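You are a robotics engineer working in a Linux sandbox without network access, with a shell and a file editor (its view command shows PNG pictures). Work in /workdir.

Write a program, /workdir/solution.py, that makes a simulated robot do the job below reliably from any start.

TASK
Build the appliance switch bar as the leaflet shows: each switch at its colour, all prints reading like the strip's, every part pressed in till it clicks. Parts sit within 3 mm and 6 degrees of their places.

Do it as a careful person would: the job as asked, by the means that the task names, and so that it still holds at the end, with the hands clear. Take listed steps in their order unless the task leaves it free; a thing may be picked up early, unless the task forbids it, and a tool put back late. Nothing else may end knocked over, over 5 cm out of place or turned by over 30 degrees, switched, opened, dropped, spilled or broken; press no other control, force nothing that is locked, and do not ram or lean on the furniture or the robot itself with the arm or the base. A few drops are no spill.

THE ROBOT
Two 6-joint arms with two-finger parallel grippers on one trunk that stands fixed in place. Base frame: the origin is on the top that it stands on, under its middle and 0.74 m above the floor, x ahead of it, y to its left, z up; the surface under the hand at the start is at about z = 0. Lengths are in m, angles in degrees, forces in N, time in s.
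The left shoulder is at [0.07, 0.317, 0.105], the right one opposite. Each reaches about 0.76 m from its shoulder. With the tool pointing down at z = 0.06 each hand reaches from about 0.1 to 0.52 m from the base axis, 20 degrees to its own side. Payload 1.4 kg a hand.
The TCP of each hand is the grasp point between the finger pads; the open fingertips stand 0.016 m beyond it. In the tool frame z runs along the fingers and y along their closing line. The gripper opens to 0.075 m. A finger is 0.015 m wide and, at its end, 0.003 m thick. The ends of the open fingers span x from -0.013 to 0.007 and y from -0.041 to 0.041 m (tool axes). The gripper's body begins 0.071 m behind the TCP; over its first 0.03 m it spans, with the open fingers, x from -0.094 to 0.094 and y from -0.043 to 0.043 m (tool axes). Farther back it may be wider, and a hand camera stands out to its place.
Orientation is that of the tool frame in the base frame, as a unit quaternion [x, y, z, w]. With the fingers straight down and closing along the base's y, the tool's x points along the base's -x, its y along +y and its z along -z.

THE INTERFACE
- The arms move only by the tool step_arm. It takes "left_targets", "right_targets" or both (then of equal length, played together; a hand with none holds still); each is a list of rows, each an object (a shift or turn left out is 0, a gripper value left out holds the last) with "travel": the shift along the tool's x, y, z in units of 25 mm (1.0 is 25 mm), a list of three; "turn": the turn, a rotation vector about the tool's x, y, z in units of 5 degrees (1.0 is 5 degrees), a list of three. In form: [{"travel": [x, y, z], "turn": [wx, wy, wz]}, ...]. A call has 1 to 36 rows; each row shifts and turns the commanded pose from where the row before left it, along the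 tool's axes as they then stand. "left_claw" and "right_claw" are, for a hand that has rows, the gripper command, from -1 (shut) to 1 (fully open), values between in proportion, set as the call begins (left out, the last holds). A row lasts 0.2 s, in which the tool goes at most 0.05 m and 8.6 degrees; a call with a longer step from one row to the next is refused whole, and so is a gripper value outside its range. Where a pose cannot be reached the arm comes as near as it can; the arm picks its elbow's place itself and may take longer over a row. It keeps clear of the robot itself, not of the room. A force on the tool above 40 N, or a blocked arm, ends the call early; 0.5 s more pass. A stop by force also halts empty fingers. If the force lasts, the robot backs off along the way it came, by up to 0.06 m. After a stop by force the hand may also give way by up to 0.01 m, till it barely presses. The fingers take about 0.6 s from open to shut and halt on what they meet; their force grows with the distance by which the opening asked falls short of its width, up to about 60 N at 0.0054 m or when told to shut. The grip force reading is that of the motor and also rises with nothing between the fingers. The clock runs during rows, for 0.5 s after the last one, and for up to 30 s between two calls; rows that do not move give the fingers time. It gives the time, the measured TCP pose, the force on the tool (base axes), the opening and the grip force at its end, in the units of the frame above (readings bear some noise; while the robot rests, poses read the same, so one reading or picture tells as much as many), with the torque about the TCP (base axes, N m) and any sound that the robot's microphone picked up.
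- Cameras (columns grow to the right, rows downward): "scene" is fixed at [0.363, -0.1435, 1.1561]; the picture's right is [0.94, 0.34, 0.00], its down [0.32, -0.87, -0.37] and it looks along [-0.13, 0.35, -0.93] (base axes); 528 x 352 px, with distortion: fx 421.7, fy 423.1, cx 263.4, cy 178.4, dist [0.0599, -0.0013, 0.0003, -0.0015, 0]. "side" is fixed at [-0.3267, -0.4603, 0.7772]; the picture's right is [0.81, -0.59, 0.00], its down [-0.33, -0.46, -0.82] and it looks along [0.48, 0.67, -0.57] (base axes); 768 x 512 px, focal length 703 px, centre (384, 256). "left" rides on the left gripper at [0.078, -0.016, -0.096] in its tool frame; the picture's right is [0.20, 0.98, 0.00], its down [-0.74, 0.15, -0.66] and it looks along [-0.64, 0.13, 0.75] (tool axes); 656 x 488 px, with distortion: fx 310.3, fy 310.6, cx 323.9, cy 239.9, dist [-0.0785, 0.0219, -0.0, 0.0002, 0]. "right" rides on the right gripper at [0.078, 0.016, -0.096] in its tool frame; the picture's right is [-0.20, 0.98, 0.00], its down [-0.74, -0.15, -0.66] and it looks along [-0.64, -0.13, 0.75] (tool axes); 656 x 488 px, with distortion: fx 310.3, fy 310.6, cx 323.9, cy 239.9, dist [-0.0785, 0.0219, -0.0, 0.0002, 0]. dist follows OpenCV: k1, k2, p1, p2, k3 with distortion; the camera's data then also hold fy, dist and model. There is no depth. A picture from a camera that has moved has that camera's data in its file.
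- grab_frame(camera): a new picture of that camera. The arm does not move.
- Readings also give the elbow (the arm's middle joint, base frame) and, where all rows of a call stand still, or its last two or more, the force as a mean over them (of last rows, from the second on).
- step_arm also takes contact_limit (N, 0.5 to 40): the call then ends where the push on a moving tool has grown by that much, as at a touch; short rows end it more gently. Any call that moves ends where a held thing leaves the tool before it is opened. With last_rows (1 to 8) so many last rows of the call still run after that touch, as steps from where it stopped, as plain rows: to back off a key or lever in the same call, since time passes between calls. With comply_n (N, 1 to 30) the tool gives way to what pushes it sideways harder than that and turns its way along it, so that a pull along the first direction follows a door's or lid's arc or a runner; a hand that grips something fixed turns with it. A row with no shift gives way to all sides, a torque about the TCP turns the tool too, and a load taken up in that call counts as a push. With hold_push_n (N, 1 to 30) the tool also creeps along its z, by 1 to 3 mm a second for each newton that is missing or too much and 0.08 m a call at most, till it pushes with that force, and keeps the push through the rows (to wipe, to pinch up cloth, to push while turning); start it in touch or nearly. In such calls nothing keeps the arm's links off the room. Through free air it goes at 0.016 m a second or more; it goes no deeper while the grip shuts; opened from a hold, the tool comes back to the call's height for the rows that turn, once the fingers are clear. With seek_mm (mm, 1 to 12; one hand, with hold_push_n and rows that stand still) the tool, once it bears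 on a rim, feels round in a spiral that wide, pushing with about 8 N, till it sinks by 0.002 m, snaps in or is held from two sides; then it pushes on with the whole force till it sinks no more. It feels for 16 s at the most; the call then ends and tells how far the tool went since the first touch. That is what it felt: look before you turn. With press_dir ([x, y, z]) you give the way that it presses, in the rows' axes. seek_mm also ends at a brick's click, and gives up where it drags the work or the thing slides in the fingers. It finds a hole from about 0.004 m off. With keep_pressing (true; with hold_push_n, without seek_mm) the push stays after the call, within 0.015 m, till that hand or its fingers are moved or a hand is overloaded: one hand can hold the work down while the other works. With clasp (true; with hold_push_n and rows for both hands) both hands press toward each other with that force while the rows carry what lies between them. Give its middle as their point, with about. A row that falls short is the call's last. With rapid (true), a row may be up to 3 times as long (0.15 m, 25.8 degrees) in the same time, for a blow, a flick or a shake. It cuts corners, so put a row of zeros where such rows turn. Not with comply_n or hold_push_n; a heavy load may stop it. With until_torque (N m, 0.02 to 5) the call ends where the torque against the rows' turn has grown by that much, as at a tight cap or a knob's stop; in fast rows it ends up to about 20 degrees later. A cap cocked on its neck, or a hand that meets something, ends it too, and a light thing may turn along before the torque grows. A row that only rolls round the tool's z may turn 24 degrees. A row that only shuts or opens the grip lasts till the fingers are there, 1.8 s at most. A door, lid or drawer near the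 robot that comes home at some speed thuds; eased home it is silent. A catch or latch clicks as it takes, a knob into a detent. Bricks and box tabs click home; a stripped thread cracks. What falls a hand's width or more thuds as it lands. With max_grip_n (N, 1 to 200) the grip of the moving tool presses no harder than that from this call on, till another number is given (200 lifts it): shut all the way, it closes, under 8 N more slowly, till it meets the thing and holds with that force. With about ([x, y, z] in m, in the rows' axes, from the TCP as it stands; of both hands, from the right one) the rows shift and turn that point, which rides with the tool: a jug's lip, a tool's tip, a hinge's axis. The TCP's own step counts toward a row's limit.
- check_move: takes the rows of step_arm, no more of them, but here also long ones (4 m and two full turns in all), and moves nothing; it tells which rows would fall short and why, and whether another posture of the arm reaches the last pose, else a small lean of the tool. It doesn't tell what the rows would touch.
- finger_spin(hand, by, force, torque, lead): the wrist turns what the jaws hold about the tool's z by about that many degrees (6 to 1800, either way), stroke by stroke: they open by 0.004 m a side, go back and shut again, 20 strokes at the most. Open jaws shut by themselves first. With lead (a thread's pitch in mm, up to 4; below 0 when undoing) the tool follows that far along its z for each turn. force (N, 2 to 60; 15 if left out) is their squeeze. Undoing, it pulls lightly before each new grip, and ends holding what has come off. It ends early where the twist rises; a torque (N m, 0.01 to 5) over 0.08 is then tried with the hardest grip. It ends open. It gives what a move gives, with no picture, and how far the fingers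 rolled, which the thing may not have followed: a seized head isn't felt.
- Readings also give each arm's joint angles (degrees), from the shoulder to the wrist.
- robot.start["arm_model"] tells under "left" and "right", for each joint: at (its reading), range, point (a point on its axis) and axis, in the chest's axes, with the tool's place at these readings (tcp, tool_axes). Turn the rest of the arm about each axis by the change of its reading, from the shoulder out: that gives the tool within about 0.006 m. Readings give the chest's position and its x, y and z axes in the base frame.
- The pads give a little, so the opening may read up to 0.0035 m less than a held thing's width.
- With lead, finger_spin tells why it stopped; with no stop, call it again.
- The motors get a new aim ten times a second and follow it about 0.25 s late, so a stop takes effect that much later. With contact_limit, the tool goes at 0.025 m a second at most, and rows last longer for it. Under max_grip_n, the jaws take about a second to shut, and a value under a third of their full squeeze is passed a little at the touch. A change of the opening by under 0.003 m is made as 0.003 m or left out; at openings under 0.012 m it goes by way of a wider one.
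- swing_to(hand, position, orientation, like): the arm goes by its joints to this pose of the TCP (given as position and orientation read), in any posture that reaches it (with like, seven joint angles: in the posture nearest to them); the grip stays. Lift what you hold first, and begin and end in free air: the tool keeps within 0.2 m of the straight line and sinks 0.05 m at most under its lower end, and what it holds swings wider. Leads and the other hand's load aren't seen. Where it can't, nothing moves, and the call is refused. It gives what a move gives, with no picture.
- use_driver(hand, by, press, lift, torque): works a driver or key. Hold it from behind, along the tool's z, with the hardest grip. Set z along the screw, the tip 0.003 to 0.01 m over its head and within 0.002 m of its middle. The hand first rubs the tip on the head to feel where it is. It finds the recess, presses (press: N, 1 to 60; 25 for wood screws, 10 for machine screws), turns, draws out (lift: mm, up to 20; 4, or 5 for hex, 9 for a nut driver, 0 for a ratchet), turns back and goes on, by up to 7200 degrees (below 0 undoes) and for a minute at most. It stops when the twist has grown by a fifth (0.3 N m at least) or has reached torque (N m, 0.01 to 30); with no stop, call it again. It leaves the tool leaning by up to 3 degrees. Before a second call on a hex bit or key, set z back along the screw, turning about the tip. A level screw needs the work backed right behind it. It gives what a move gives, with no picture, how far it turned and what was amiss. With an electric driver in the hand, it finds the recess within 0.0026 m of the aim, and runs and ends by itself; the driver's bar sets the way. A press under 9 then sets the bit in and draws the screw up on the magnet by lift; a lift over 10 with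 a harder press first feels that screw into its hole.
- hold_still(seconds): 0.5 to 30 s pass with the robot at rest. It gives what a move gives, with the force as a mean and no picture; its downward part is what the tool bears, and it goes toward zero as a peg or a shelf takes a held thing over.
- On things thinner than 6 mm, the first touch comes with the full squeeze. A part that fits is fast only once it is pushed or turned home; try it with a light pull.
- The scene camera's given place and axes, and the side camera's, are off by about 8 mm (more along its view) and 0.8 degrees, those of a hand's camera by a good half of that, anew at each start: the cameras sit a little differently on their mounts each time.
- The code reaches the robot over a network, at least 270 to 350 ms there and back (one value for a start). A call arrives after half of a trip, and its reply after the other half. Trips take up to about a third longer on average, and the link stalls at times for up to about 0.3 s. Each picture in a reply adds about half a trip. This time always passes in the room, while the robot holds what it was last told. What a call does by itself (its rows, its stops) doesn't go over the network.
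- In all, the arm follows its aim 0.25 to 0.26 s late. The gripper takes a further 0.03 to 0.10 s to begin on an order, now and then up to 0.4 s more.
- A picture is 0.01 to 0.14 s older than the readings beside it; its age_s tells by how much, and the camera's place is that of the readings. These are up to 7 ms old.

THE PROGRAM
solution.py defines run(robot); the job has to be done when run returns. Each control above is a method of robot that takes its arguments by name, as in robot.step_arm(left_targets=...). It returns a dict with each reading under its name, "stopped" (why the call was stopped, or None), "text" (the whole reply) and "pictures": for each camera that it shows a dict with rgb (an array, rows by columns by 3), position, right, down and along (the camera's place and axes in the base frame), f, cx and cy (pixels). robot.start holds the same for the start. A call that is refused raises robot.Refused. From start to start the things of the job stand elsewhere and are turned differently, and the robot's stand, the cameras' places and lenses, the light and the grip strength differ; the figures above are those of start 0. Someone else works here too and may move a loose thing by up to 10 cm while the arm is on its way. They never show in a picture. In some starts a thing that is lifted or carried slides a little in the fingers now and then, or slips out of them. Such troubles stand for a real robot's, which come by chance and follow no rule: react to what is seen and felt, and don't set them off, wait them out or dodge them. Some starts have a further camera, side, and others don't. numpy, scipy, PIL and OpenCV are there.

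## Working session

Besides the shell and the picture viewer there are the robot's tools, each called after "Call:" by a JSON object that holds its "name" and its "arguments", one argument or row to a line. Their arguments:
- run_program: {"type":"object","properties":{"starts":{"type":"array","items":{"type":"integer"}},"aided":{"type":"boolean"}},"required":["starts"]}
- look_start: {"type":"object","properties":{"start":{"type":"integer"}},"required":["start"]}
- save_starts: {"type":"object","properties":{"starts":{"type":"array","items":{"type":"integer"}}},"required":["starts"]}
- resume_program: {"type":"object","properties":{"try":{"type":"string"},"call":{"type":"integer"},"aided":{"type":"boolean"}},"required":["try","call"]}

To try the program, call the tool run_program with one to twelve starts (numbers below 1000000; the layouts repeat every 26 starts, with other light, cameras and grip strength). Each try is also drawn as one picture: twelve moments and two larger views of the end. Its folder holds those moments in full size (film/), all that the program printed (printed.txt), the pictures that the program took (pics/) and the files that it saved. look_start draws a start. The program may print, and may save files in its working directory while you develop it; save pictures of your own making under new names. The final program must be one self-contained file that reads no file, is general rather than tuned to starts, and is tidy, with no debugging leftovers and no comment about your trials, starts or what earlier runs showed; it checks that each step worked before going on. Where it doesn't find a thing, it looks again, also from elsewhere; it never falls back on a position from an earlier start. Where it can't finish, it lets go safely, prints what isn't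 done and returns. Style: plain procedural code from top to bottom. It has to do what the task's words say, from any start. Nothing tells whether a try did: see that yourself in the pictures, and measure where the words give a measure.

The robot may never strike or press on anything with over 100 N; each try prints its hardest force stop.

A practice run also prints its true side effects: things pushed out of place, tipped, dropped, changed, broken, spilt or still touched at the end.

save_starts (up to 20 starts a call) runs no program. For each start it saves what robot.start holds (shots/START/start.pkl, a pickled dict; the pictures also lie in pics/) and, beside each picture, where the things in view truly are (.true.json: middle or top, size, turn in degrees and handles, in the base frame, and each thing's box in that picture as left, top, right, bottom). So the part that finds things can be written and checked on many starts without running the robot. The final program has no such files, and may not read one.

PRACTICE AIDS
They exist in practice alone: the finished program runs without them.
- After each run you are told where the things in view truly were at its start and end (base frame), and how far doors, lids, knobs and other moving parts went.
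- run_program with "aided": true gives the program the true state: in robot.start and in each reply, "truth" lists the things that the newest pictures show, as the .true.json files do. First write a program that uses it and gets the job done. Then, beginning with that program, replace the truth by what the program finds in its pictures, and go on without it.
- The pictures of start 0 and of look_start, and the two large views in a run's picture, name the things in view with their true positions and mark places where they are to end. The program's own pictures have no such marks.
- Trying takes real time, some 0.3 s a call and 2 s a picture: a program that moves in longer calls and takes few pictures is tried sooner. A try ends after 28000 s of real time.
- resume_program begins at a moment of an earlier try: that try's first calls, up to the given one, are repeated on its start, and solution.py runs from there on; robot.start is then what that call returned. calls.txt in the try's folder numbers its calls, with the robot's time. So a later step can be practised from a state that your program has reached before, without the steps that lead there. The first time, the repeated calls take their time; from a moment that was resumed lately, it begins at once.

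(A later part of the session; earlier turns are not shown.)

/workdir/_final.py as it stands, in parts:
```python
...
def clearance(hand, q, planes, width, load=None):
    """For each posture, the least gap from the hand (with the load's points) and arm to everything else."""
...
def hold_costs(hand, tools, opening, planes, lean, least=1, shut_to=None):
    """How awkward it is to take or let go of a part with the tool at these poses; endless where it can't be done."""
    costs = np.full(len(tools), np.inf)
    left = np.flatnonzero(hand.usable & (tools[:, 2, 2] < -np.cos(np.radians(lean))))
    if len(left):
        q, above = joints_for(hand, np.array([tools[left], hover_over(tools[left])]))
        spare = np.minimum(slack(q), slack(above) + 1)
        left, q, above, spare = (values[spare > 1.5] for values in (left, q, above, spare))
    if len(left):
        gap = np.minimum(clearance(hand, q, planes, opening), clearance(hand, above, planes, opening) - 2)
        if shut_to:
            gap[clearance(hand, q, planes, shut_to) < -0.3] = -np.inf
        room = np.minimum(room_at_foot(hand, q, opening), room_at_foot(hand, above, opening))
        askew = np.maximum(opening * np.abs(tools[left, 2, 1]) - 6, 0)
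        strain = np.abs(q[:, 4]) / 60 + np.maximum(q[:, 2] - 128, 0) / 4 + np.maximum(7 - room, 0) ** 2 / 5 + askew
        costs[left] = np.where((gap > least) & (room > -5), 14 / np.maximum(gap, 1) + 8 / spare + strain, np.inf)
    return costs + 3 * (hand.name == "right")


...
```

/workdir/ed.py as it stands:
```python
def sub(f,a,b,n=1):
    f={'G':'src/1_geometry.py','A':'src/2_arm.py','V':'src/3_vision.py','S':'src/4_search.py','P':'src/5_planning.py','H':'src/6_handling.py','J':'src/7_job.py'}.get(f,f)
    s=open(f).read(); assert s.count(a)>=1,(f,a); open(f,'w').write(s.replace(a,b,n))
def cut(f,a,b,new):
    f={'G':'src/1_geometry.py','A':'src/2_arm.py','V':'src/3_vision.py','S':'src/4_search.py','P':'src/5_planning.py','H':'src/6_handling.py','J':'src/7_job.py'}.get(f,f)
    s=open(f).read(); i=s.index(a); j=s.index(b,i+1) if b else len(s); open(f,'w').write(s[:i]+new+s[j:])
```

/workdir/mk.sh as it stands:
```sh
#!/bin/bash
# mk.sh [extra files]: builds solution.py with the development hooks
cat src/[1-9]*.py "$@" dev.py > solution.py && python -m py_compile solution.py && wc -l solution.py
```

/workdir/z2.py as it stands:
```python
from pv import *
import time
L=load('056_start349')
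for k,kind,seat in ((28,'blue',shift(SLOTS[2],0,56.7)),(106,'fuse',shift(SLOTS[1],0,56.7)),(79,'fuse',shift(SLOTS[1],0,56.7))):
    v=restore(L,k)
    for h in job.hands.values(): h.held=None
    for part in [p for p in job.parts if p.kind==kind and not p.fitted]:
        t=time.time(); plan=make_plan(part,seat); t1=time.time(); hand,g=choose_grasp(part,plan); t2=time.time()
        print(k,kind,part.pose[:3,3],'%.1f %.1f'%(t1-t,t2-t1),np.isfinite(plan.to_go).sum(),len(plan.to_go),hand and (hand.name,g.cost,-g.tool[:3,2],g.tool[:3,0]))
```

```bash
cd /workdir; cat src/3_vision.py
```

```text
# ---------------------------------------------------------------- fitting shapes to pictures

def make_view(picture, camera=None):
    """An undistorted picture with its camera's pose and maps of its edges by direction."""
    lens = np.array([(picture["f"], 0, picture["cx"]), (0, picture.get("fy", picture["f"]), picture["cy"]), (0, 0, 1)])
    size = picture["rgb"].shape[1::-1]
    distortion = np.array(picture.get("dist", np.zeros(5)), float)
    maps = cv2.initUndistortRectifyMap(lens, distortion, None, lens, size, cv2.CV_32F)
    rgb = cv2.remap(picture["rgb"].astype(np.float32), *maps, cv2.INTER_CUBIC, borderMode=cv2.BORDER_REPLICATE)
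    rgb = cv2.GaussianBlur(np.clip(rgb, 0, 255), (0, 0), 0.6)
    if camera is None:
        camera = shift(*np.multiply(picture["position"], 1000))
        axes = np.transpose([picture[k] for k in ("right", "down", "along")])
        camera[:3, :3] = Rotation.from_matrix(axes).as_matrix()
    return Record(rgb=rgb, lens=lens, size=np.array(size), camera=camera, screens=[], edge_maps={})


def edge_maps(view, blur):
    if 0 not in view.edge_maps:
        soft = cv2.GaussianBlur(np.sqrt(view.rgb + 8), (0, 0), 0.7)
        dx, dy = (cv2.Sobel(soft, cv2.CV_32F, k, 1 - k, scale=1 / 8) for k in (1, 0))
        xx, xy, yy = ((a * b).sum(2) for a, b in ((dx, dx), (dx, dy), (dy, dy)))
        strength, angle = (xx + yy) / (xx + yy + 0.12), np.arctan2(2 * xy, xx - yy)
        view.edge_maps[0] = [strength * np.maximum(np.cos(angle - np.float32(k * np.pi / 4)), 0) ** 2 for k in range(8)]
    if blur not in view.edge_maps:
        kernel = cv2.getStructuringElement(cv2.MORPH_ELLIPSE, (blur | 1, blur | 1))
        maps = np.array([cv2.GaussianBlur(cv2.dilate(one, kernel), (0, 0), blur / 2) for one in view.edge_maps[0]])
        maps -= 0.6 * maps.mean(0)
        maps[:, [0, -1]] = maps[:, :, [0, -1]] = 0
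        view.edge_maps[blur] = maps
    return view.edge_maps[blur]


def project(view, points, pose=np.eye(4)):
    seen = carry(inv(view.camera) @ pose, points) @ view.lens.T
    return seen[..., :2] / np.maximum(seen[..., 2:], 1e-3)


def in_frame(view, pixels, border):
    return ((pixels > border) & (pixels < view.size - 1 - border)).all(-1)


def colours_at(view, pixels):
    pixels = np.atleast_3d(pixels.astype(np.float32)).reshape(len(pixels), -1, 2)
    return cv2.remap(view.rgb, pixels, None, cv2.INTER_LINEAR, borderMode=cv2.BORDER_REPLICATE)


def visible_edges(view, shape, pose, screens=None):
    """The shape's edge points that can be seen, with the edges' normals in the picture."""
    pixels = project(view, shape.points, pose)
    along = project(view, shape.points + shape.directions, pose) - pixels
    length = norm(along, axis=1)
    shown = in_frame(view, pixels, 4) & (length > 0.15)
    if shape.planes is not None:
        shown[shown] = ~hidden(shape.planes, shape.points[shown], (inv(pose) @ view.camera)[:3, 3])
    if screens is not None:
        shown[shown] = ~hidden(screens, carry(pose, shape.points[shown]), view.camera[:3, 3])
    return shape.points[shown], along[shown, ::-1] * (-1, 1) / length[shown, None]


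def rate(view, shape, poses, blur, screens=None, most=160):
    """How well each of some like poses of the shape lies on the picture's edges."""
    points, normals = visible_edges(view, shape, poses[0], screens)
    if len(points) < 12:
        return np.zeros(len(poses))
    every = len(points) // most + 1
    layer = np.round(np.arctan2(normals[::every, 1], normals[::every, 0]) * 8 / np.pi).astype(int) % 8

    def score(some):
        x, y = np.moveaxis(np.clip(project(view, points[::every], some) + 0.5, 0, view.size - 1).astype(int), -1, 0)
        return edge_maps(view, blur)[layer, y, x].mean(1)

    return in_batches(score, poses)


def edge_offsets(view, pixels, normals, reach):
    """How far along its normal the picture has an edge for each pixel, and how far to trust it."""
    steps = np.arange(-reach - 2.0, reach + 3)
    across = pixels[:, None] + steps[:, None] * normals[:, None]
    profile = sum(colours_at(view, across + k * normals[:, None, ::-1] * (-1, 1)) for k in (-2, 0, 2)) / 3
    slope = norm(profile[:, 2:] - profile[:, :-2], axis=2) / 2
    middle = slope[:, 1:-1]
    contrast = middle / np.sqrt(profile[:, 2:-2].mean(2) / 128 + 0.15)
    peaks = (middle >= slope[:, :-2]) & (middle > slope[:, 2:]) & (contrast > 4.5)
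    merit = peaks * np.sqrt(contrast) * np.exp(-(steps[2:-2] / reach) ** 2)
    row, best = np.arange(len(pixels)), merit.argmax(1)
    a, b, c = (slope[row, best + k] for k in range(3))
    trust = peaks[row, best] * np.minimum(1, contrast[row, best] / 16)
    return np.where(trust > 0, steps[best + 2] + 0.5 * (a - c) / np.minimum(a - 2 * b + c, -1e-6), 0), trust


def align(view, shape, pose, pivot, doubt, screens=None, move=np.zeros(6), reaches=(6, 4, 3, 2, 2)):
    """Moves the shape about the pivot, within the doubt, till its edges lie on the picture's."""
    local, prior = inv(pivot) @ pose, np.diag(1 / np.square(doubt))
    for reach in reaches:
        points, normals = visible_edges(view, shape, pivot @ twist(move) @ local, screens)
        if len(points) < 12:
            return Record(pose=pose, score=0, count=0)
        pixels = project(view, points, pivot @ twist(move) @ local)
        offsets, trust = edge_offsets(view, pixels, normals, reach)
        nudged = project(view, points, pivot @ twist(move + np.eye(6) * 0.01) @ local)
        slope = ((nudged - pixels) * normals).sum(2).T / 0.01
        change = np.zeros(6)
        for _ in range(4):
            misses = offsets - slope @ change
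            weights = trust / (1 + (misses * 4 / reach) ** 2) ** 2 * 4 / reach ** 2
            knowledge = slope.T @ (slope * weights[:, None])
            change = np.linalg.solve(knowledge + prior, slope.T @ (weights * offsets) - prior @ move)
        move = move + change
    hits = (trust > 0) & (np.abs(misses) < 0.8)
    return Record(pose=pivot @ twist(move) @ local, score=hits.mean(), count=len(points), knowledge=knowledge)


def best_of(fits):
    return max(fits, key=lambda one: one.score, default=None)


def fit(view, shape, pose, pivot, doubt, screens=None, enough=0.7, tries=3):
    """Like align, but if that fails it searches the whole doubt from coarse to fine."""
    doubt = np.array(doubt, float)
    best = align(view, shape, pose, pivot, doubt, screens)
    for _ in range(tries):
        if best.score >= enough:
            break
        moves = np.zeros((1, 6))
        for blur, share in ((9, 1), (5, 0.4), (3, 0.15)):
            parents = moves[job.random.integers(len(moves), size=2500)]
            moves = np.r_[moves, parents + job.random.normal(size=parents.shape) * doubt * share]
            moves = moves[np.argsort(-rate(view, shape, pivot @ twist(moves) @ inv(pivot) @ pose, blur, screens))[:12]]
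        best = best_of([best] + [align(view, shape, pose, pivot, doubt, screens, move) for move in moves[[0, 5]]])
    return best


def calibrate_mount(hand, view):
    """Finds where the camera sits on the gripper from the edges of the fingers."""
    edges = []
    for side, corners in ((-1, [(7.44, 2.83, 15.96), (6.8, 0, 15.96), (7.57, 7.74, -11.82), (7.62, 21.11, -44),
                                (-4.98, -0.4, 14.61), (-45.9, 2.05, -32)]),
                          (1, [(7.77, 2.69, 15.7), (6.78, 0, 15.7), (8.08, 7.29, -11.96), (8.21, 22.11, -48),
                               (-4.59, -0.38, 14.54), (-45.5, 1.83, -32)])):
        corners = (np.array(corners) + (0, hand.width / 2, 0)) * (1, side * hand.side, 1)
        edges += list(corners[[(0, 2), (2, 3), (0, 1), (4, 5)], :])
    points, directions = spread_along(edges, 1)
    fingers = Record(points=points, directions=directions, planes=None)
    view.camera = hand.mount
    result = fit(view, fingers, np.eye(4), shift(*hand.mount[:3, 3]), (5, 5, 5, 0.3, 0.3, 0.3), enough=0.9)
    if result.score > 0.6:
        hand.mount = inv(result.pose) @ hand.mount
    return result.score > 0.6


def bar_with(parts):
    """The bar and the parts as one shape, less the grommets, which show few edges."""
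    pieces = [(BAR, np.eye(4))] + [(SHAPES[part.kind], part.pose) for part in parts if part.kind != "grommet"]
    return Record(points=np.concatenate([carry(pose, shape.points) for shape, pose in pieces]),
                  directions=np.concatenate([shape.directions @ pose[:3, :3].T for shape, pose in pieces]),
                  planes=faces(np.concatenate([carry(pose, shape.solids) for shape, pose in pieces])))


def fit_bar(view, bar, tool, doubt, screens, thorough):
    """Most of the bar's edges run along it and still match when it is off lengthwise, so slid fits are tried too."""
    first = fit(view, bar, np.eye(4), tool, doubt, screens, *((0.82, 10) if thorough else (0.65, 2)))
    moves = untwist(inv(tool) @ shift((-6, -3, 3, 6), 0, 0) @ first.pose @ tool)
    slid = best_of(align(view, bar, np.eye(4), tool, doubt, screens, move) for move in moves)
    return slid if slid.score > first.score + 0.04 else first


def look(hand):
    """A picture from the hand, placed by the bar where that is in sight, else by the arm's model."""
    picture = take_picture(hand.name)
    tool = tool_at(hand, hand.q)
    view = make_view(picture, tool @ hand.mount)
    gripper = list(gripper_solids(hand.width))
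    held = [] if hand.held is None else list(carry(hand.grip, SHAPES[hand.held.kind].solids))
    screens = faces([*carry(tool, np.array(gripper + held)), *arm_solids(hand, hand.q)[:-2], *LEAFLETS])
    slope = sensitivity(hand, hand.q)
    floor = np.array([0.45, 0.45, 0.45, 0.17, 0.17, 0.17])
    doubt = np.sqrt(np.diag(slope @ hand.doubt @ slope.T) + 4 * floor ** 2)
    bar = bar_with(part for part in job.parts if part.fitted)
    view.placed = False
    if len(visible_edges(view, bar, np.eye(4), screens)[0]) > 70:
        result = fit_bar(view, bar, tool, doubt, screens, not hand.calibrated)
        view.placed = result.score > (0.5 if hand.calibrated else 0.62) and result.count > 70
        if view.placed:
            tool = inv(result.pose) @ tool
            learn(hand, hand.q, tool, np.diag(floor ** 2) + 4 * inv(result.knowledge + np.eye(6) * 1e-3))
    view.hand, view.tool, view.camera = hand, tool, tool @ hand.mount
    view.bias = inv(tool) @ tool_at(hand, hand.q)
    if hand.held is not None:
        hand.held.pose = tool @ hand.grip
    view.screens = [*carry(tool, np.array(gripper)), *arm_solids(hand, hand.q)[:-2]]
    view.doubt = np.where(view.placed, floor * 2, doubt)
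    if view.placed:
        read_strip(view)
    return view


def search_bar(view):
    """The best fit of the bar on the bench, if any, in the frame that the view's camera is given in."""
    places = lattice(np.arange(120, 460, 6), np.arange(-150, 520, 6))
    places = places[np.argsort(norm(places - places.mean(0), axis=1))]
    blur = 3 if view.camera[2, 3] > 600 else 9
    board = np.r_[lattice((-150, -138, 138, 150), (-30, 0, 30), [18]), lattice(np.arange(-120, 121, 40), [45], [18])]
    guesses = []
    for angle in np.arange(-126, -53, 4):
        poses = shift(*places.T, 0) @ turn("z", angle)
        poses = poses[in_frame(view, project(view, poses[:, :3, 3]), 20)]
        if len(poses):
            red, green, _ = np.moveaxis(colours_at(view, project(view, board, poses)), -1, 0)
            scores = rate(view, BAR, poses, blur) * (red > 1.13 * green).mean(1)
            guesses += [(scores[k], poses[k]) for k in np.argsort(-scores)[:40:10]]
    guesses.sort(key=lambda guess: -guess[0])
    doubt = (8, 8, 8, 1, 1, 3) if blur == 3 else (15, 15, 12, 4, 4, 4)
    return best_of(fit(view, BAR, pose, pose, doubt, tries=int(blur > 3))
                   for score, pose in guesses[:12] if score > 0.6 * guesses[0][0])


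# ---------------------------------------------------------------- recognising the parts

LEGIBLE = 1000  # the evidence for a module's kind once its print has been read


def hue_name(colours):
    """The rocker colour of each pixel, or "" where it is too pale or too dark for one."""
    hue, saturation, value = cv2.cvtColor(np.float32(colours).reshape(-1, 1, 3) / 255, cv2.COLOR_RGB2HSV)[:, 0].T
    names = np.select([(hue < 14) | (hue > 330), (hue > 38) & (hue < 66) & (saturation > 0.6),
                       (hue > 112) & (hue < 170) & (saturation > 0.42), (hue > 195) & (hue < 250)], COLOURS, "")
    return np.where((saturation > 0.33) & (saturation * value > 0.1), names, "")


def commonest_hue(colours, share):
    names = hue_name(colours)
    best = max(COLOURS, key=lambda name: (names == name).sum())
    return best if (names == best).mean() > share else "fuse"


def read_print(view, pose, kind):
    """1 where the module's print (a word over a bar) is upright, -1 where it is upside down, 0 where illegible."""
    patch = lattice(np.arange(-7.5, 7.6, 0.5), np.arange(-13, 13.1, 0.5), [LABEL if kind == "fuse" else ROCKER])
    grey = colours_at(view, project(view, patch, pose)).mean(2).reshape(31, 53) * (-1 if kind == "yellow" else 1)
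    x, y = np.abs(patch[:, 0]).reshape(31, 53)[4:-4, 4:-4], patch[:, 1].reshape(31, 53)[4:-4, 4:-4]
    if kind == "fuse":
        ink = 1.0 * (x < 5.8) * (np.abs(y - 6.4) < 2.3) + (x < 4.8) * (np.abs(y + 7.5) < 0.9)
    else:
        ink = 0.4 * (np.abs(y - 6.3) < 1.7) + (x < 3.6) * (np.abs(y + 7.6) < 1.4)
    grey, *prints = (cv2.GaussianBlur(one, (0, 0), 1) - cv2.GaussianBlur(one, (0, 1), 7)
                     for one in map(np.float32, (grey, ink, ink[:, ::-1])))
    upright, reverse = (cv2.matchTemplate(grey, one, cv2.TM_CCOEFF_NORMED).max() for one in prints)
    return np.sign(upright - reverse) * (max(upright, reverse) > 0.82 and abs(upright - reverse) > 0.1)


def read_module(view, part, screens):
    """Reads a module's colour and which way its print runs. Glare hides colours, so their lack counts for little."""
    eye = (inv(part.pose) @ view.camera)[:3, 3]
    face = lattice(np.arange(-7.5, 8), np.arange(-12.5, 13), [FLANGE + 1.5])
    rim = np.r_[lattice([-9.6, 9.6], np.arange(-12.5, 13), [FLANGE + 1.7]),
                lattice(np.arange(-7.5, 8), [-14.3, 14.3], [FLANGE + 1.7])]
    outward = np.where(np.abs(rim[:, 0]) > 9, np.sign(rim[:, 0]) * eye[0], np.sign(rim[:, 1]) * eye[1])
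    points, facing = np.r_[face, rim], np.r_[np.full(len(face), eye[2] - FLANGE), 2 * outward] / norm(eye)
    pixels = project(view, points, part.pose)
    shown = (facing > 0.25) & in_frame(view, pixels, 2) & ~hidden(SHAPES["module"].planes, points, eye, 0.6)
    shown &= ~hidden(screens, carry(part.pose, points), view.camera[:3, 3], 1)
    area = facing[shown].sum() * (view.lens[0, 0] / norm(eye)) ** 2
    if area < 25:
        return
    kind = commonest_hue(colours_at(view, pixels[shown]), 0.35)
    way = read_print(view, part.pose, kind) if shown[:len(face)].mean() > 0.85 and area > 150 else 0
    evidence = LEGIBLE if way else min(area, 600) if kind != "fuse" else 25 * (area > 250)
    if evidence > 0.7 * part.evidence:
        part.kind, part.evidence = kind, evidence
< truncated lines 273-293 >
...he bench is a pale green."""
    red, green, blue = np.moveaxis(np.log(colours + 6), -1, 0)
    greenness = green - (red + blue) / 2
    return (greenness > 0.075) & (greenness < 0.5) & (red - green < 0.04)


def is_grey(colours):
    return (colours[..., 0] < 1.3 * colours[..., 2] + 2) & ~is_bench(colours)


def is_see_through(view, kind, pose):
    """Whether the picture shows the edges of the bar and the frames that a part in this pose would hide."""
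    behind = bar_with(part for part in job.parts if part.fitted or part.kind in FRAMES)
    points, normals = visible_edges(view, behind, np.eye(4), faces(view.screens))
    covered = hidden(faces(carry(pose, SHAPES[kind].solids)), points, view.camera[:3, 3], -1)
    if covered.sum() < 12:
        return False
    offsets, trust = edge_offsets(view, project(view, points[covered]), normals[covered], 2)
    return (trust * (np.abs(offsets) < 1.2)).mean() > 0.55


def looks_right(view, kind, pose, screens):
    """Whether the picture has the part's colour where it would be: a frame is grey, a grommet black, a module white."""
    if kind in FRAMES:
        points = carry(pose, RAILS)
    elif kind == "grommet":
        points = carry(pose, circle(0, 0, CAP / 2, 9))
    else:
        solids = carry(pose, SHAPES[kind].solids)
        quads = sides(solids[:2])[faces(solids[:2])[..., 2].T > 0.6]
        rims = np.concatenate([quads, (quads + np.roll(quads, 1, 1)) / 2], 1)
        points = (0.86 * rims + 0.14 * rims.mean(1, keepdims=True)).reshape(-1, 3)
        screens = np.concatenate([screens, faces(solids)], 1)
    points = points[in_frame(view, project(view, points), 2) & ~hidden(screens, points, view.camera[:3, 3])]
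    everything = view.rgb[::8, ::8].reshape(-1, 3)
    if len(points) < 3 or not is_bench(everything).any():
        return False
    colours = colours_at(view, project(view, points))[:, 0]
    if kind in FRAMES:
        return is_grey(colours).mean() > 0.45
    brightness = np.percentile(colours.mean(1), 65) / np.median(everything[is_bench(everything)].mean(1))
    is_alike = brightness < 0.8 if kind == "grommet" else brightness > 0.88 and is_bench(colours).mean() < 0.6
    return is_alike and not is_see_through(view, kind, pose)


def fixtures(kind, form="solids"):
    """The planes of what a part of this kind could lie on or against, the leaflets without their safety margin."""
    parts = [part for part in job.parts if part.fitted or part.kind in FRAMES and part.kind != kind]
    solids = [solid for part in parts for solid in carry(part.pose, getattr(SHAPES[part.kind], form))]
    return faces([*BAR.solids, *RACK, *(solid + (0, 10, 0) for solid in LEAFLETS), *solids])


def on_support(kind, points):
    """The points, brought to the height of the bench or the level surface above it."""
    planes, points = fixtures(kind, "hull"), np.multiply(points, (1.0, 1.0, 0.0))
    levels = (BOX_TOP + GRID_THICK, FLOOR, 18, 12, 6)
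    points[:, 2] = np.select([distance(planes, points + (0, 0, z - 2)) < 0 for z in levels], levels)
    return points


def at_rest(part):
    """The part's pose, set down on what is under it, if it is close to a way of resting there."""
    up = part.pose[2, :3]
    for rest in RESTS[part.kind]:
        ups = (rest @ turn("z", np.arange(0, 360, 3 if part.kind == "grommet" else 180)))[:, 2, :3]
        for height in rest[2, 3] + np.r_[0, on_support(part.kind, [part.pose[:3, 3]])[:, 2]]:
            if (ups @ up).max() > 0.99 and abs(part.pose[2, 3] - height) < 4:
                pose = part.pose @ twist(np.r_[0, 0, 0, np.degrees(np.cross(ups[(ups @ up).argmax()], up))])
                return raised(pose, height - pose[2, 3])
    return None


def least_score(kind):
    """The share of its edges that a part must show; a black one shows few."""
    return 0.44 if kind == "grommet" else 0.53


def new_part(kind, pose, score):
    return Record(kind=kind, pose=pose, score=score, fitted=False, evidence=0, failures=0, misses=0,
                  upside_down=False)


def could_lie(kind, pose, planes, leeway):
    """Whether the part would neither float nor be sunk into something."""
    points = carry(pose, SHAPES[kind].points)
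    return -leeway < min(distance(planes, points).min(), points[:, 2].min()) < leeway + 4


def match(view, kind, places, turns, screens, doubt, tried, blur):
    """The fits that pass for a part at one of the places, turned in one of the ways."""
    shape, planes, guesses = SHAPES[kind], fixtures(kind), []
    places = places[np.argsort(norm(places - places.mean(0), axis=1))]
    for turned in turns:
        poses = shift(*places.T) @ turned
        scores = rate(view, shape, poses, blur, most=70)
        guesses.append((scores.max(), poses[scores.argmax()].copy()))
    guesses.sort(key=lambda guess: -guess[0])
    results = [fit(view, shape, pose, shift(*pose[:3, 3]), np.hypot(doubt, view.doubt), screens, tries=int(blur > 5))
               for _, pose in guesses[:tried]]
    return [new_part(kind, result.pose, result.score) for result in results
            if result.score > least_score(kind) and result.count > (80 if blur > 5 else 30)
            and could_lie(kind, result.pose, planes, 2.8 + view.doubt[2])
            and looks_right(view, kind, result.pose, screens)]


def search_resting(view, kind, place, screens):
    """Fits of a module or grommet that rests on something level about this place."""
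    places, found = on_support(kind, lattice(np.arange(-18, 19, 3), np.arange(-18, 19, 3), [0]) + place), []
    blur = 3 if norm(view.camera[:3, 3] - places[0]) > 230 else 5
    for rest in RESTS[kind]:
        angles = np.arange(0, 360 if abs(rest[2, 2]) < 0.9 else 180 if kind == "module" else 1, 10)
        turns = turn("z", angles) @ shift(*-carry(rest, (0, 0, -5 * (kind == "module")))[:2], 0) @ rest
        found += match(view, kind, places, turns, screens, (4, 4, 1, 1, 1, 8), 5 if rest is ON_SIDE else 2, blur)
    highest = 8 if kind == "grommet" else 26
    return [part for part in found if part.score > 0.6 or at_rest(part) is not None and part.pose[2, 3] < highest]


def search_fallen(view, kind, screens, around=None):
    """Fits of a module or grommet that lies on or against whatever stands on the bench, a module in any pose."""
    eye, bench = view.camera[:3, 3], is_bench(view.rgb)
    brightness = view.rgb.mean(2) / np.median(view.rgb.mean(2)[bench]) if bench.any() else bench
    alike = ~bench & (view.rgb[..., 0] < 1.2 * view.rgb[..., 1])
    alike &= brightness < 0.8 if kind == "grommet" else brightness > 0.35
    places = lattice(np.arange(*BENCH[:2], 4), np.arange(*BENCH[2:], 4), (13, 31, 70, 84))
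    places = places[norm(places - eye, axis=1) < 300 if around is None else norm(places - around, axis=1) < 32]
    places = places[in_plain_sight(view, places)]
    x, y = project(view, places).astype(int).T
    places = places[cv2.blur(alike.astype(np.float32), (25, 25))[y, x] > 0.35]
    gap = np.minimum(distance(fixtures(kind), places), places[:, 2])
    places = places[(gap > 4) & (gap < 20) & ~hidden(screens, places, eye, -3)]
    spins = Rotation.from_quat(job.random.normal(size=(1200, 4))).as_rotvec()
    turns, found = twist(np.degrees(np.c_[0 * spins, spins])) @ shift(0, 0, 5), []
    while len(places) > 5:
        near = norm(places - places[0], axis=1) < (60 if kind in MODULES else 32)
        if kind in MODULES:
            found += match(view, kind, places[near], turns, screens, (4, 4, 6, 8, 8, 8), 16, 9)
        else:
            found += search_resting(view, kind, places[near].mean(0), screens)
        places = places[~near]
    return [part for part in found if part.score > least_score(kind) + 0.18]


def best_lengthwise(view, shape, result, screens):
    """A frame that runs out of the picture also matches when slid along itself. Gives the fit that explains most."""
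    slid = [align(view, shape, pose, pose, (3, 1, 1, 0.5, 0.5, 0.5), screens)
            for pose in result.pose @ shift(np.arange(-15, 16) * 5.2, 0, 0)]
    return max([result, *slid], key=lambda one: one.count * (2 * one.score - 1) + 25 * (one is result))


def refit(view, part, share=0.65):
    """Looks for the part close to where it was. Gives True, False, or None if that place is out of sight."""
    shape, screens = SHAPES[part.kind], screens_for(view, part)
    whole = (~hidden(shape.planes, shape.points, (inv(part.pose) @ view.camera)[:3, 3])).sum()
    if len(visible_edges(view, shape, part.pose, screens)[0]) < whole * (0.3 if part.kind in FRAMES else share):
        return None
    pose, doubt = at_rest(part), (2.5, 2.5, 1, 1, 1, 4)
    if pose is None:
        pose, doubt = part.pose, doubt if part.kind in FRAMES and part.pose[2, 2] > 0.999 else (3, 3, 3, 4, 4, 4)
    result = fit(view, shape, pose, shift(*pose[:3, 3]), np.hypot(doubt, view.doubt), screens, 0.68, 2)
    if part.kind in FRAMES:
        result = best_lengthwise(view, shape, result, screens)
    if result.score < least_score(part.kind) or not looks_right(view, part.kind, result.pose, screens):
        return False
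    part.pose, part.score = result.pose, result.score
    if part.kind in MODULES:
        read_module(view, part, screens)
    return True


def reconsider(view, part, score):
    """Whether another pose at its place suits the part better.
    A grommet looks much alike in all its poses, and next to a fixture a module may lean."""
    screens, place = screens_for(view, part), part.pose[:3, 3]
    rivals = search_resting(view, "grommet", place, screens) if part.kind == "grommet" else []
    if part.kind in MODULES and distance(fixtures(part.kind), carry(part.pose, SHAPES[part.kind].points)).min() < 8:
        rivals += search_fallen(view, part.kind, screens, place)
    best = best_of(rival for rival in rivals if rival.score > score + 0.07 and is_new(rival, part))
    if best is not None:
        dbg('  RECONSIDERED', '%.2f -> %.2f' % (score, best.score), part.pose[2, :3], best.pose[2, :3], best.pose[:3, 3] - place)
        part.pose, part.score, part.evidence = best.pose, best.score, min(part.evidence, LEGIBLE - 1)
    return best is not None


def in_plain_sight(view, points):
    rays = view.camera[:3, 3] - points
    ranges = norm(rays, axis=1)
    return (in_frame(view, project(view, points), 22) & (ranges < 400) & (rays[:, 2] > 0.55 * ranges)
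            & ~hidden(faces(view.screens), points, view.camera[:3, 3], 7))


def forget(part):
    job.parts = [other for other in job.parts if other is not part]


def is_new(part, but=None):
    place = part.pose[:3, 3]
    others = [other for other in job.parts if other.kind not in FRAMES and other is not but]
    return is_over_bench(place, 8) and all(norm(place - other.pose[:3, 3]) > 18 for other in others)


def adopt(view, found):
    """Adds the best of some fits to the list of parts, and gives it."""
    part = best_of(filter(is_new, found))
    if part is not None:
        if part.kind in MODULES:
            read_module(view, part, screens_for(view))
        job.parts.append(part)
    return part


def is_edge_on(view, poses):
    rays = view.camera[:3, 3] - poses[..., :3, 3]
    return (rays * poses[..., :3, 2]).sum(-1) < 0.4 * norm(rays, axis=-1)


def search_frame(view, kind):
    """The grid or the plate, wherever it lies or leans in this view, or None."""
    shape, screens, planes = SHAPES[kind], screens_for(view), fixtures(kind)
    levels = (0, 10, 20, 30, 40, 50, 60, 70)
    places = lattice(np.arange(*BENCH[:2], 8), np.arange(*BENCH[2:], 5), levels)
    places = places[in_frame(view, project(view, places), 0) & (norm(places - view.camera[:3, 3], axis=1) < 380)]
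    places = places[np.argsort(norm(project(view, places) - view.size / 2, axis=1))]
    gaps, found = np.minimum(distance(planes, places + (0, 0, 2)), places[:, 2]), []
    for roll in (0, -12, 12, -24, 24, -40, 40, -60, 60, -80, 80) if len(places) > 500 else ():
        guesses = []
        for angle in range(-90, 90, 3):
            poses = shift(*places[(gaps > -1) & (gaps < 25 + abs(roll) / 4)].T) @ turn("z", angle) @ turn("x", roll)
            scores = rate(view, shape, poses, 9, most=60) - is_edge_on(view, poses)
            best = np.argsort(-scores)[:500]
            scores[best] += is_grey(colours_at(view, project(view, RAILS, poses[best]))).mean(1) / 2
            likely = [k for k in np.argsort(-scores)[:40:2] if could_lie(kind, poses[k], planes, 9)]
            guesses += zip(scores[likely[:3]], poses[likely[:3]])
        guesses.sort(key=lambda guess: -guess[0])
        results = [fit(view, shape, pose, pose, (8, 6, 8, 10, 5, 3), screens, 0.8, 1) for _, pose in guesses[:12]]
        found += [new_part(kind, result.pose, result.score) for result in results if result.count > 90
                  and result.score > 0.75 and could_lie(kind, result.pose, planes, 3.5 + view.doubt[2])
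                  and looks_right(view, kind, result.pose, screens) and not is_edge_on(view, result.pose)]
        if found and best_of(found).score > 0.85:
            break
    return best_of(found)


def notice(view, but=None):
    """Brings the list of loose parts up to date with what this view shows."""
    for part in [part for part in job.parts if not part.fitted and part is not view.hand.held and part is not but]:
        if in_plain_sight(view, part.pose[None, :3, 3])[0] and refit(view, part) is False and part.kind not in FRAMES:
            forget(part)
    for kind in set(FRAMES) - {part.kind for part in job.parts}:
        job.parts += filter(None, [search_frame(view, kind)])
    pixels = lattice(np.arange(3, view.size[0], 4), np.arange(3, view.size[1], 4))
    pixels = pixels[~is_bench(colours_at(view, pixels)[:, 0])]
    rays = np.c_[pixels, np.ones(len(pixels))] @ (view.camera[:3, :3] @ inv(view.lens)).T
    eye = view.camera[:3, 3]
    rays = rays[rays[:, 2] < -0.5 * norm(rays, axis=1)]
    points = eye + rays * (12 - eye[2]) / rays[:, 2:]
    points = points[is_over_bench(points) & (norm(points - eye, axis=1) < 420)]
    held = [carry(part.pose, solid) for part in job.parts if part is view.hand.held for solid in SHAPES[part.kind].hull]
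    known = faces([*view.screens, *held, *surroundings(view.hand)])
    on_bench = eye + (points - eye) * (eye[2] - 1) / (eye[2] - 12)
    points = points[~hidden(known, on_bench, eye, 3)]
    for _ in range(8):
        if len(points) < 8:
            break
        areas = (4 * norm(points - eye, axis=1) / view.lens[0, 0]) ** 2
        near = norm(points[::3, None] - points, axis=2) < 20
        if (near @ areas).max() < 130:
            break
        place = points[near[(near @ areas).argmax()]].mean(0)
        fits = [search_resting(view, kind, place, screens_for(view)) for kind in ("module", "grommet")]
        part = adopt(view, sum(fits, []))
        if part is not None:
            points = points[~hidden(faces(carry(part.pose, SHAPES[part.kind].hull)), points, eye, 4)]
        points = points[norm(points - place, axis=1) > 22]
```

```bash
cd /workdir; export OMP_NUM_THREADS=1; python - <<'E'
from ed import *
sub('P',"""        gap = np.minimum(clearance(hand, q, planes, opening), clearance(hand, above, planes, opening) - 2)
""","""        gap = np.min([clearance(hand, q + share * (above - q), planes, opening) - 2 * share
                      for share in np.linspace(0, 1, 4)], 0)
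""")
E
sed -i "s/(28,'blue'/(29,'blue'/" z2.py; python z2.py; grep -h -B3 -A0 "TROUBLE the fingers did not get round" runs/05[0-6]_*/dev.txt | grep arrive | cut -c1-200 | head -40
```

```text
29 blue [-287.82   23.71   12.24] 0.2 0.4 306 325 ('left', 0, array([ 1. , -0. ,  0.1]), array([-0.1,  0. ,  1. ]))
106 fuse [-13.37  -0.04  81.32] 0.1 0.1 151 163 ('left', 0, array([-0., -0.,  1.]), array([1., 0., 0.]))
106 fuse [ -80.62 -157.3    12.46] 1.0 0.4 412 433 ('left', 8, array([ 1. , -0. ,  0.1]), array([ 0.1,  0. , -1. ]))
79 fuse [-389.13  111.55   13.13] 0.2 0.1 273 325 ('left', 12, array([ 0.91,  0.41, -0.  ]), array([-0.41,  0.91,  0.  ]))
79 fuse [ -80.59 -157.78   12.34] 1.0 0.3 404 433 ('left', 8, array([ 1. , -0. ,  0.1]), array([ 0.1,  0. , -1. ]))
79 fuse [-319.54 -139.16   22.41] 0.1 0.2 163 163 ('left', 0, array([-0., -0.,  1.]), array([1., 0., 0.]))
79 fuse [374.84 -82.61  12.02] 0.3 0.4 292 325 ('left', 0, array([ 0.67, -0.  ,  0.74]), array([-0.74,  0.  ,  0.67]))
[149 278s v35]   arrive [ 9.5  2.3 10.8] dq [ 0.1 -2.3 -1.1  4.2  3.1 -0.2] q [ 46.   2. 131.   7.  -9. -12.] gap [4.] [-4.3, -2.6, 13.2]
[218 421s v48]   arrive [ 8.1  0.6 10.7] dq [ 0.2 -2.3 -1.1  4.2  2.7  0.3] q [ 46.   2. 131.   7.  -9. -12.] gap [4.7] [-4.3, -3.0, 13.6]
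[224 433s v49]   arrive [ 8.5  1.2 11.5] dq [ 0.2 -2.4 -1.1  4.2  3.   0.5] q [ 46.   2. 131.   7.  -9. -12.] gap [3.8] [-3.8, -2.2, 15.3]
[290 575s v61]   arrive [ 9.4 -0.1 10.9] dq [ 0.1 -2.5 -1.1  4.7  2.7  0.5] q [ 45.   2. 131.   8. -10. -12.] gap [3.6] [-6.4, -2.9, 15.7]
[346 730s v76]   arrive [-0.4 -3.3  7.6] dq [-0.1 -1.2 -0.7  2.   0.3  0.1] q [-33.   0. 125.  40.  -6. -25.] gap [0.7] [-1.9, 0.7, 5.8]
[273 540s v55]   arrive [-2.   0.5  0.6] dq [ 0.2 -0.3  0.3  0.1  0.1  0.3] q [-48.  39.  80.  29.  20.  21.] gap [5.7] [-1.3, 1.3, -0.9]
[176 353s v39]   arrive [ 8.1  1.6 11.3] dq [ 0.1 -2.3 -1.3  4.3  2.5  0.1] q [ 46.   2. 131.   7.  -9. -12.] gap [-4.3] [-4.5, -2.5, 15.0]
[131 230s v30]   arrive [ 4.7 -2.8 10.1] dq [ 0.5 -2.1 -1.   3.8  1.7  0.5] q [ 46.   2. 131.   8. -11. -13.] gap [-2.3] [-3.2, -0.4, 13.3]
[621 1273s v124]   arrive [ 0.6 -0.8 -5.6] dq [-0.2  1.3 -1.2  0.7 -0.3 -0.1] q [-44.  56.  44.  71.   9.  46.] gap [0.9] [1.9, -3.3, 2.5]
[132 249s v29]   arrive [ 9.4  2.8 11.5] dq [ 0.1 -2.4 -1.1  4.2  3.1 -0.1] q [ 46.   2. 131.   7.  -9. -13.] gap [-5.8] [-4.4, -2.5, 13.2]
[192 384s v41]   arrive [ 9.4  0.8 10.6] dq [ 0.3 -2.6 -0.6  3.7  3.3  0.4] q [ 46.   2. 131.   7.  -9. -12.] gap [-5.3] [-4.8, -3.0, 13.5]
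[199 398s v42]   arrive [10.1  1.4 11.4] dq [ 0.2 -2.7 -0.7  4.   3.3  0.2] q [ 46.   2. 131.   7.  -9. -13.] gap [-6.4] [-4.4, -1.4, 13.9]
```

```bash
cd /workdir; ./mk.sh; cat sm.py
```

```text
2055 solution.py
# sm.py RUN : one line of events a start
import sys,glob,re,collections
for d in sorted(sum((glob.glob(f'runs/{a}*') for a in sys.argv[1:]),[])):
    out=[];last=None;n=0
    for l in open(d+'/dev.txt'):
        m=re.match(r'\[(\d+) (\d+)s v(-?\d+)\] *(.*)',l)
        if not m:
            if 'Error' in l: out.append(l.strip())
            continue
        t=m[4];e=None
        if t.startswith('TROUBLE'): e='!'+('slip' if 'left the tool' in t else t[8:].replace('the part ','').replace('the ','')[:22])
        elif t.startswith('FITTED'): e=t.split()[1][:3].upper()+('' if t.split()[2]==t.split()[4] else '?')
        elif t.startswith('DROP'): e='\n   DROP-'+t.split()[1][:3]
        elif t.startswith('RECONS'): e='recons'
        elif t.startswith('FALLEN'): e='fallen'+('?' if 'False' in t else '')
        elif t.startswith('NOGRASP'): e='nograsp'
        elif t.startswith('PUT BACK'): e='putback'
        elif t.startswith('PRESS'): e='press'
        elif t.startswith('SHOVE'): e='shove'
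        elif t.startswith('BLOCKED'): e='b'
        elif t.startswith('SEEK'): e='seek'
        elif t.startswith('refit False'): e='lost'
        elif t.startswith('PLACE') and re.search(r'-0\.3\]',t): e='topple'
        elif t.startswith('PICK'): e='.'
        elif 'pop' in t and 'heard' in t: e='POP'
        elif t.startswith('real'): e=' '+t
        if e=='.': out.append('.'); last=None
        elif e and e==last: n+=1; out[-1]=re.sub(r'(x\d+)?(@\d+ )$',r'x%d\2'%n,out[-1])
        elif e: out.append(e+('@'+m[3] if e[0] in '!nlpPs' and e!='PLA' else '')+' '); last=e; n=1
    s=''.join(out); print(d[5:],s if len(s)<1300 else s[:600]+' ... '+s[-250:])
```

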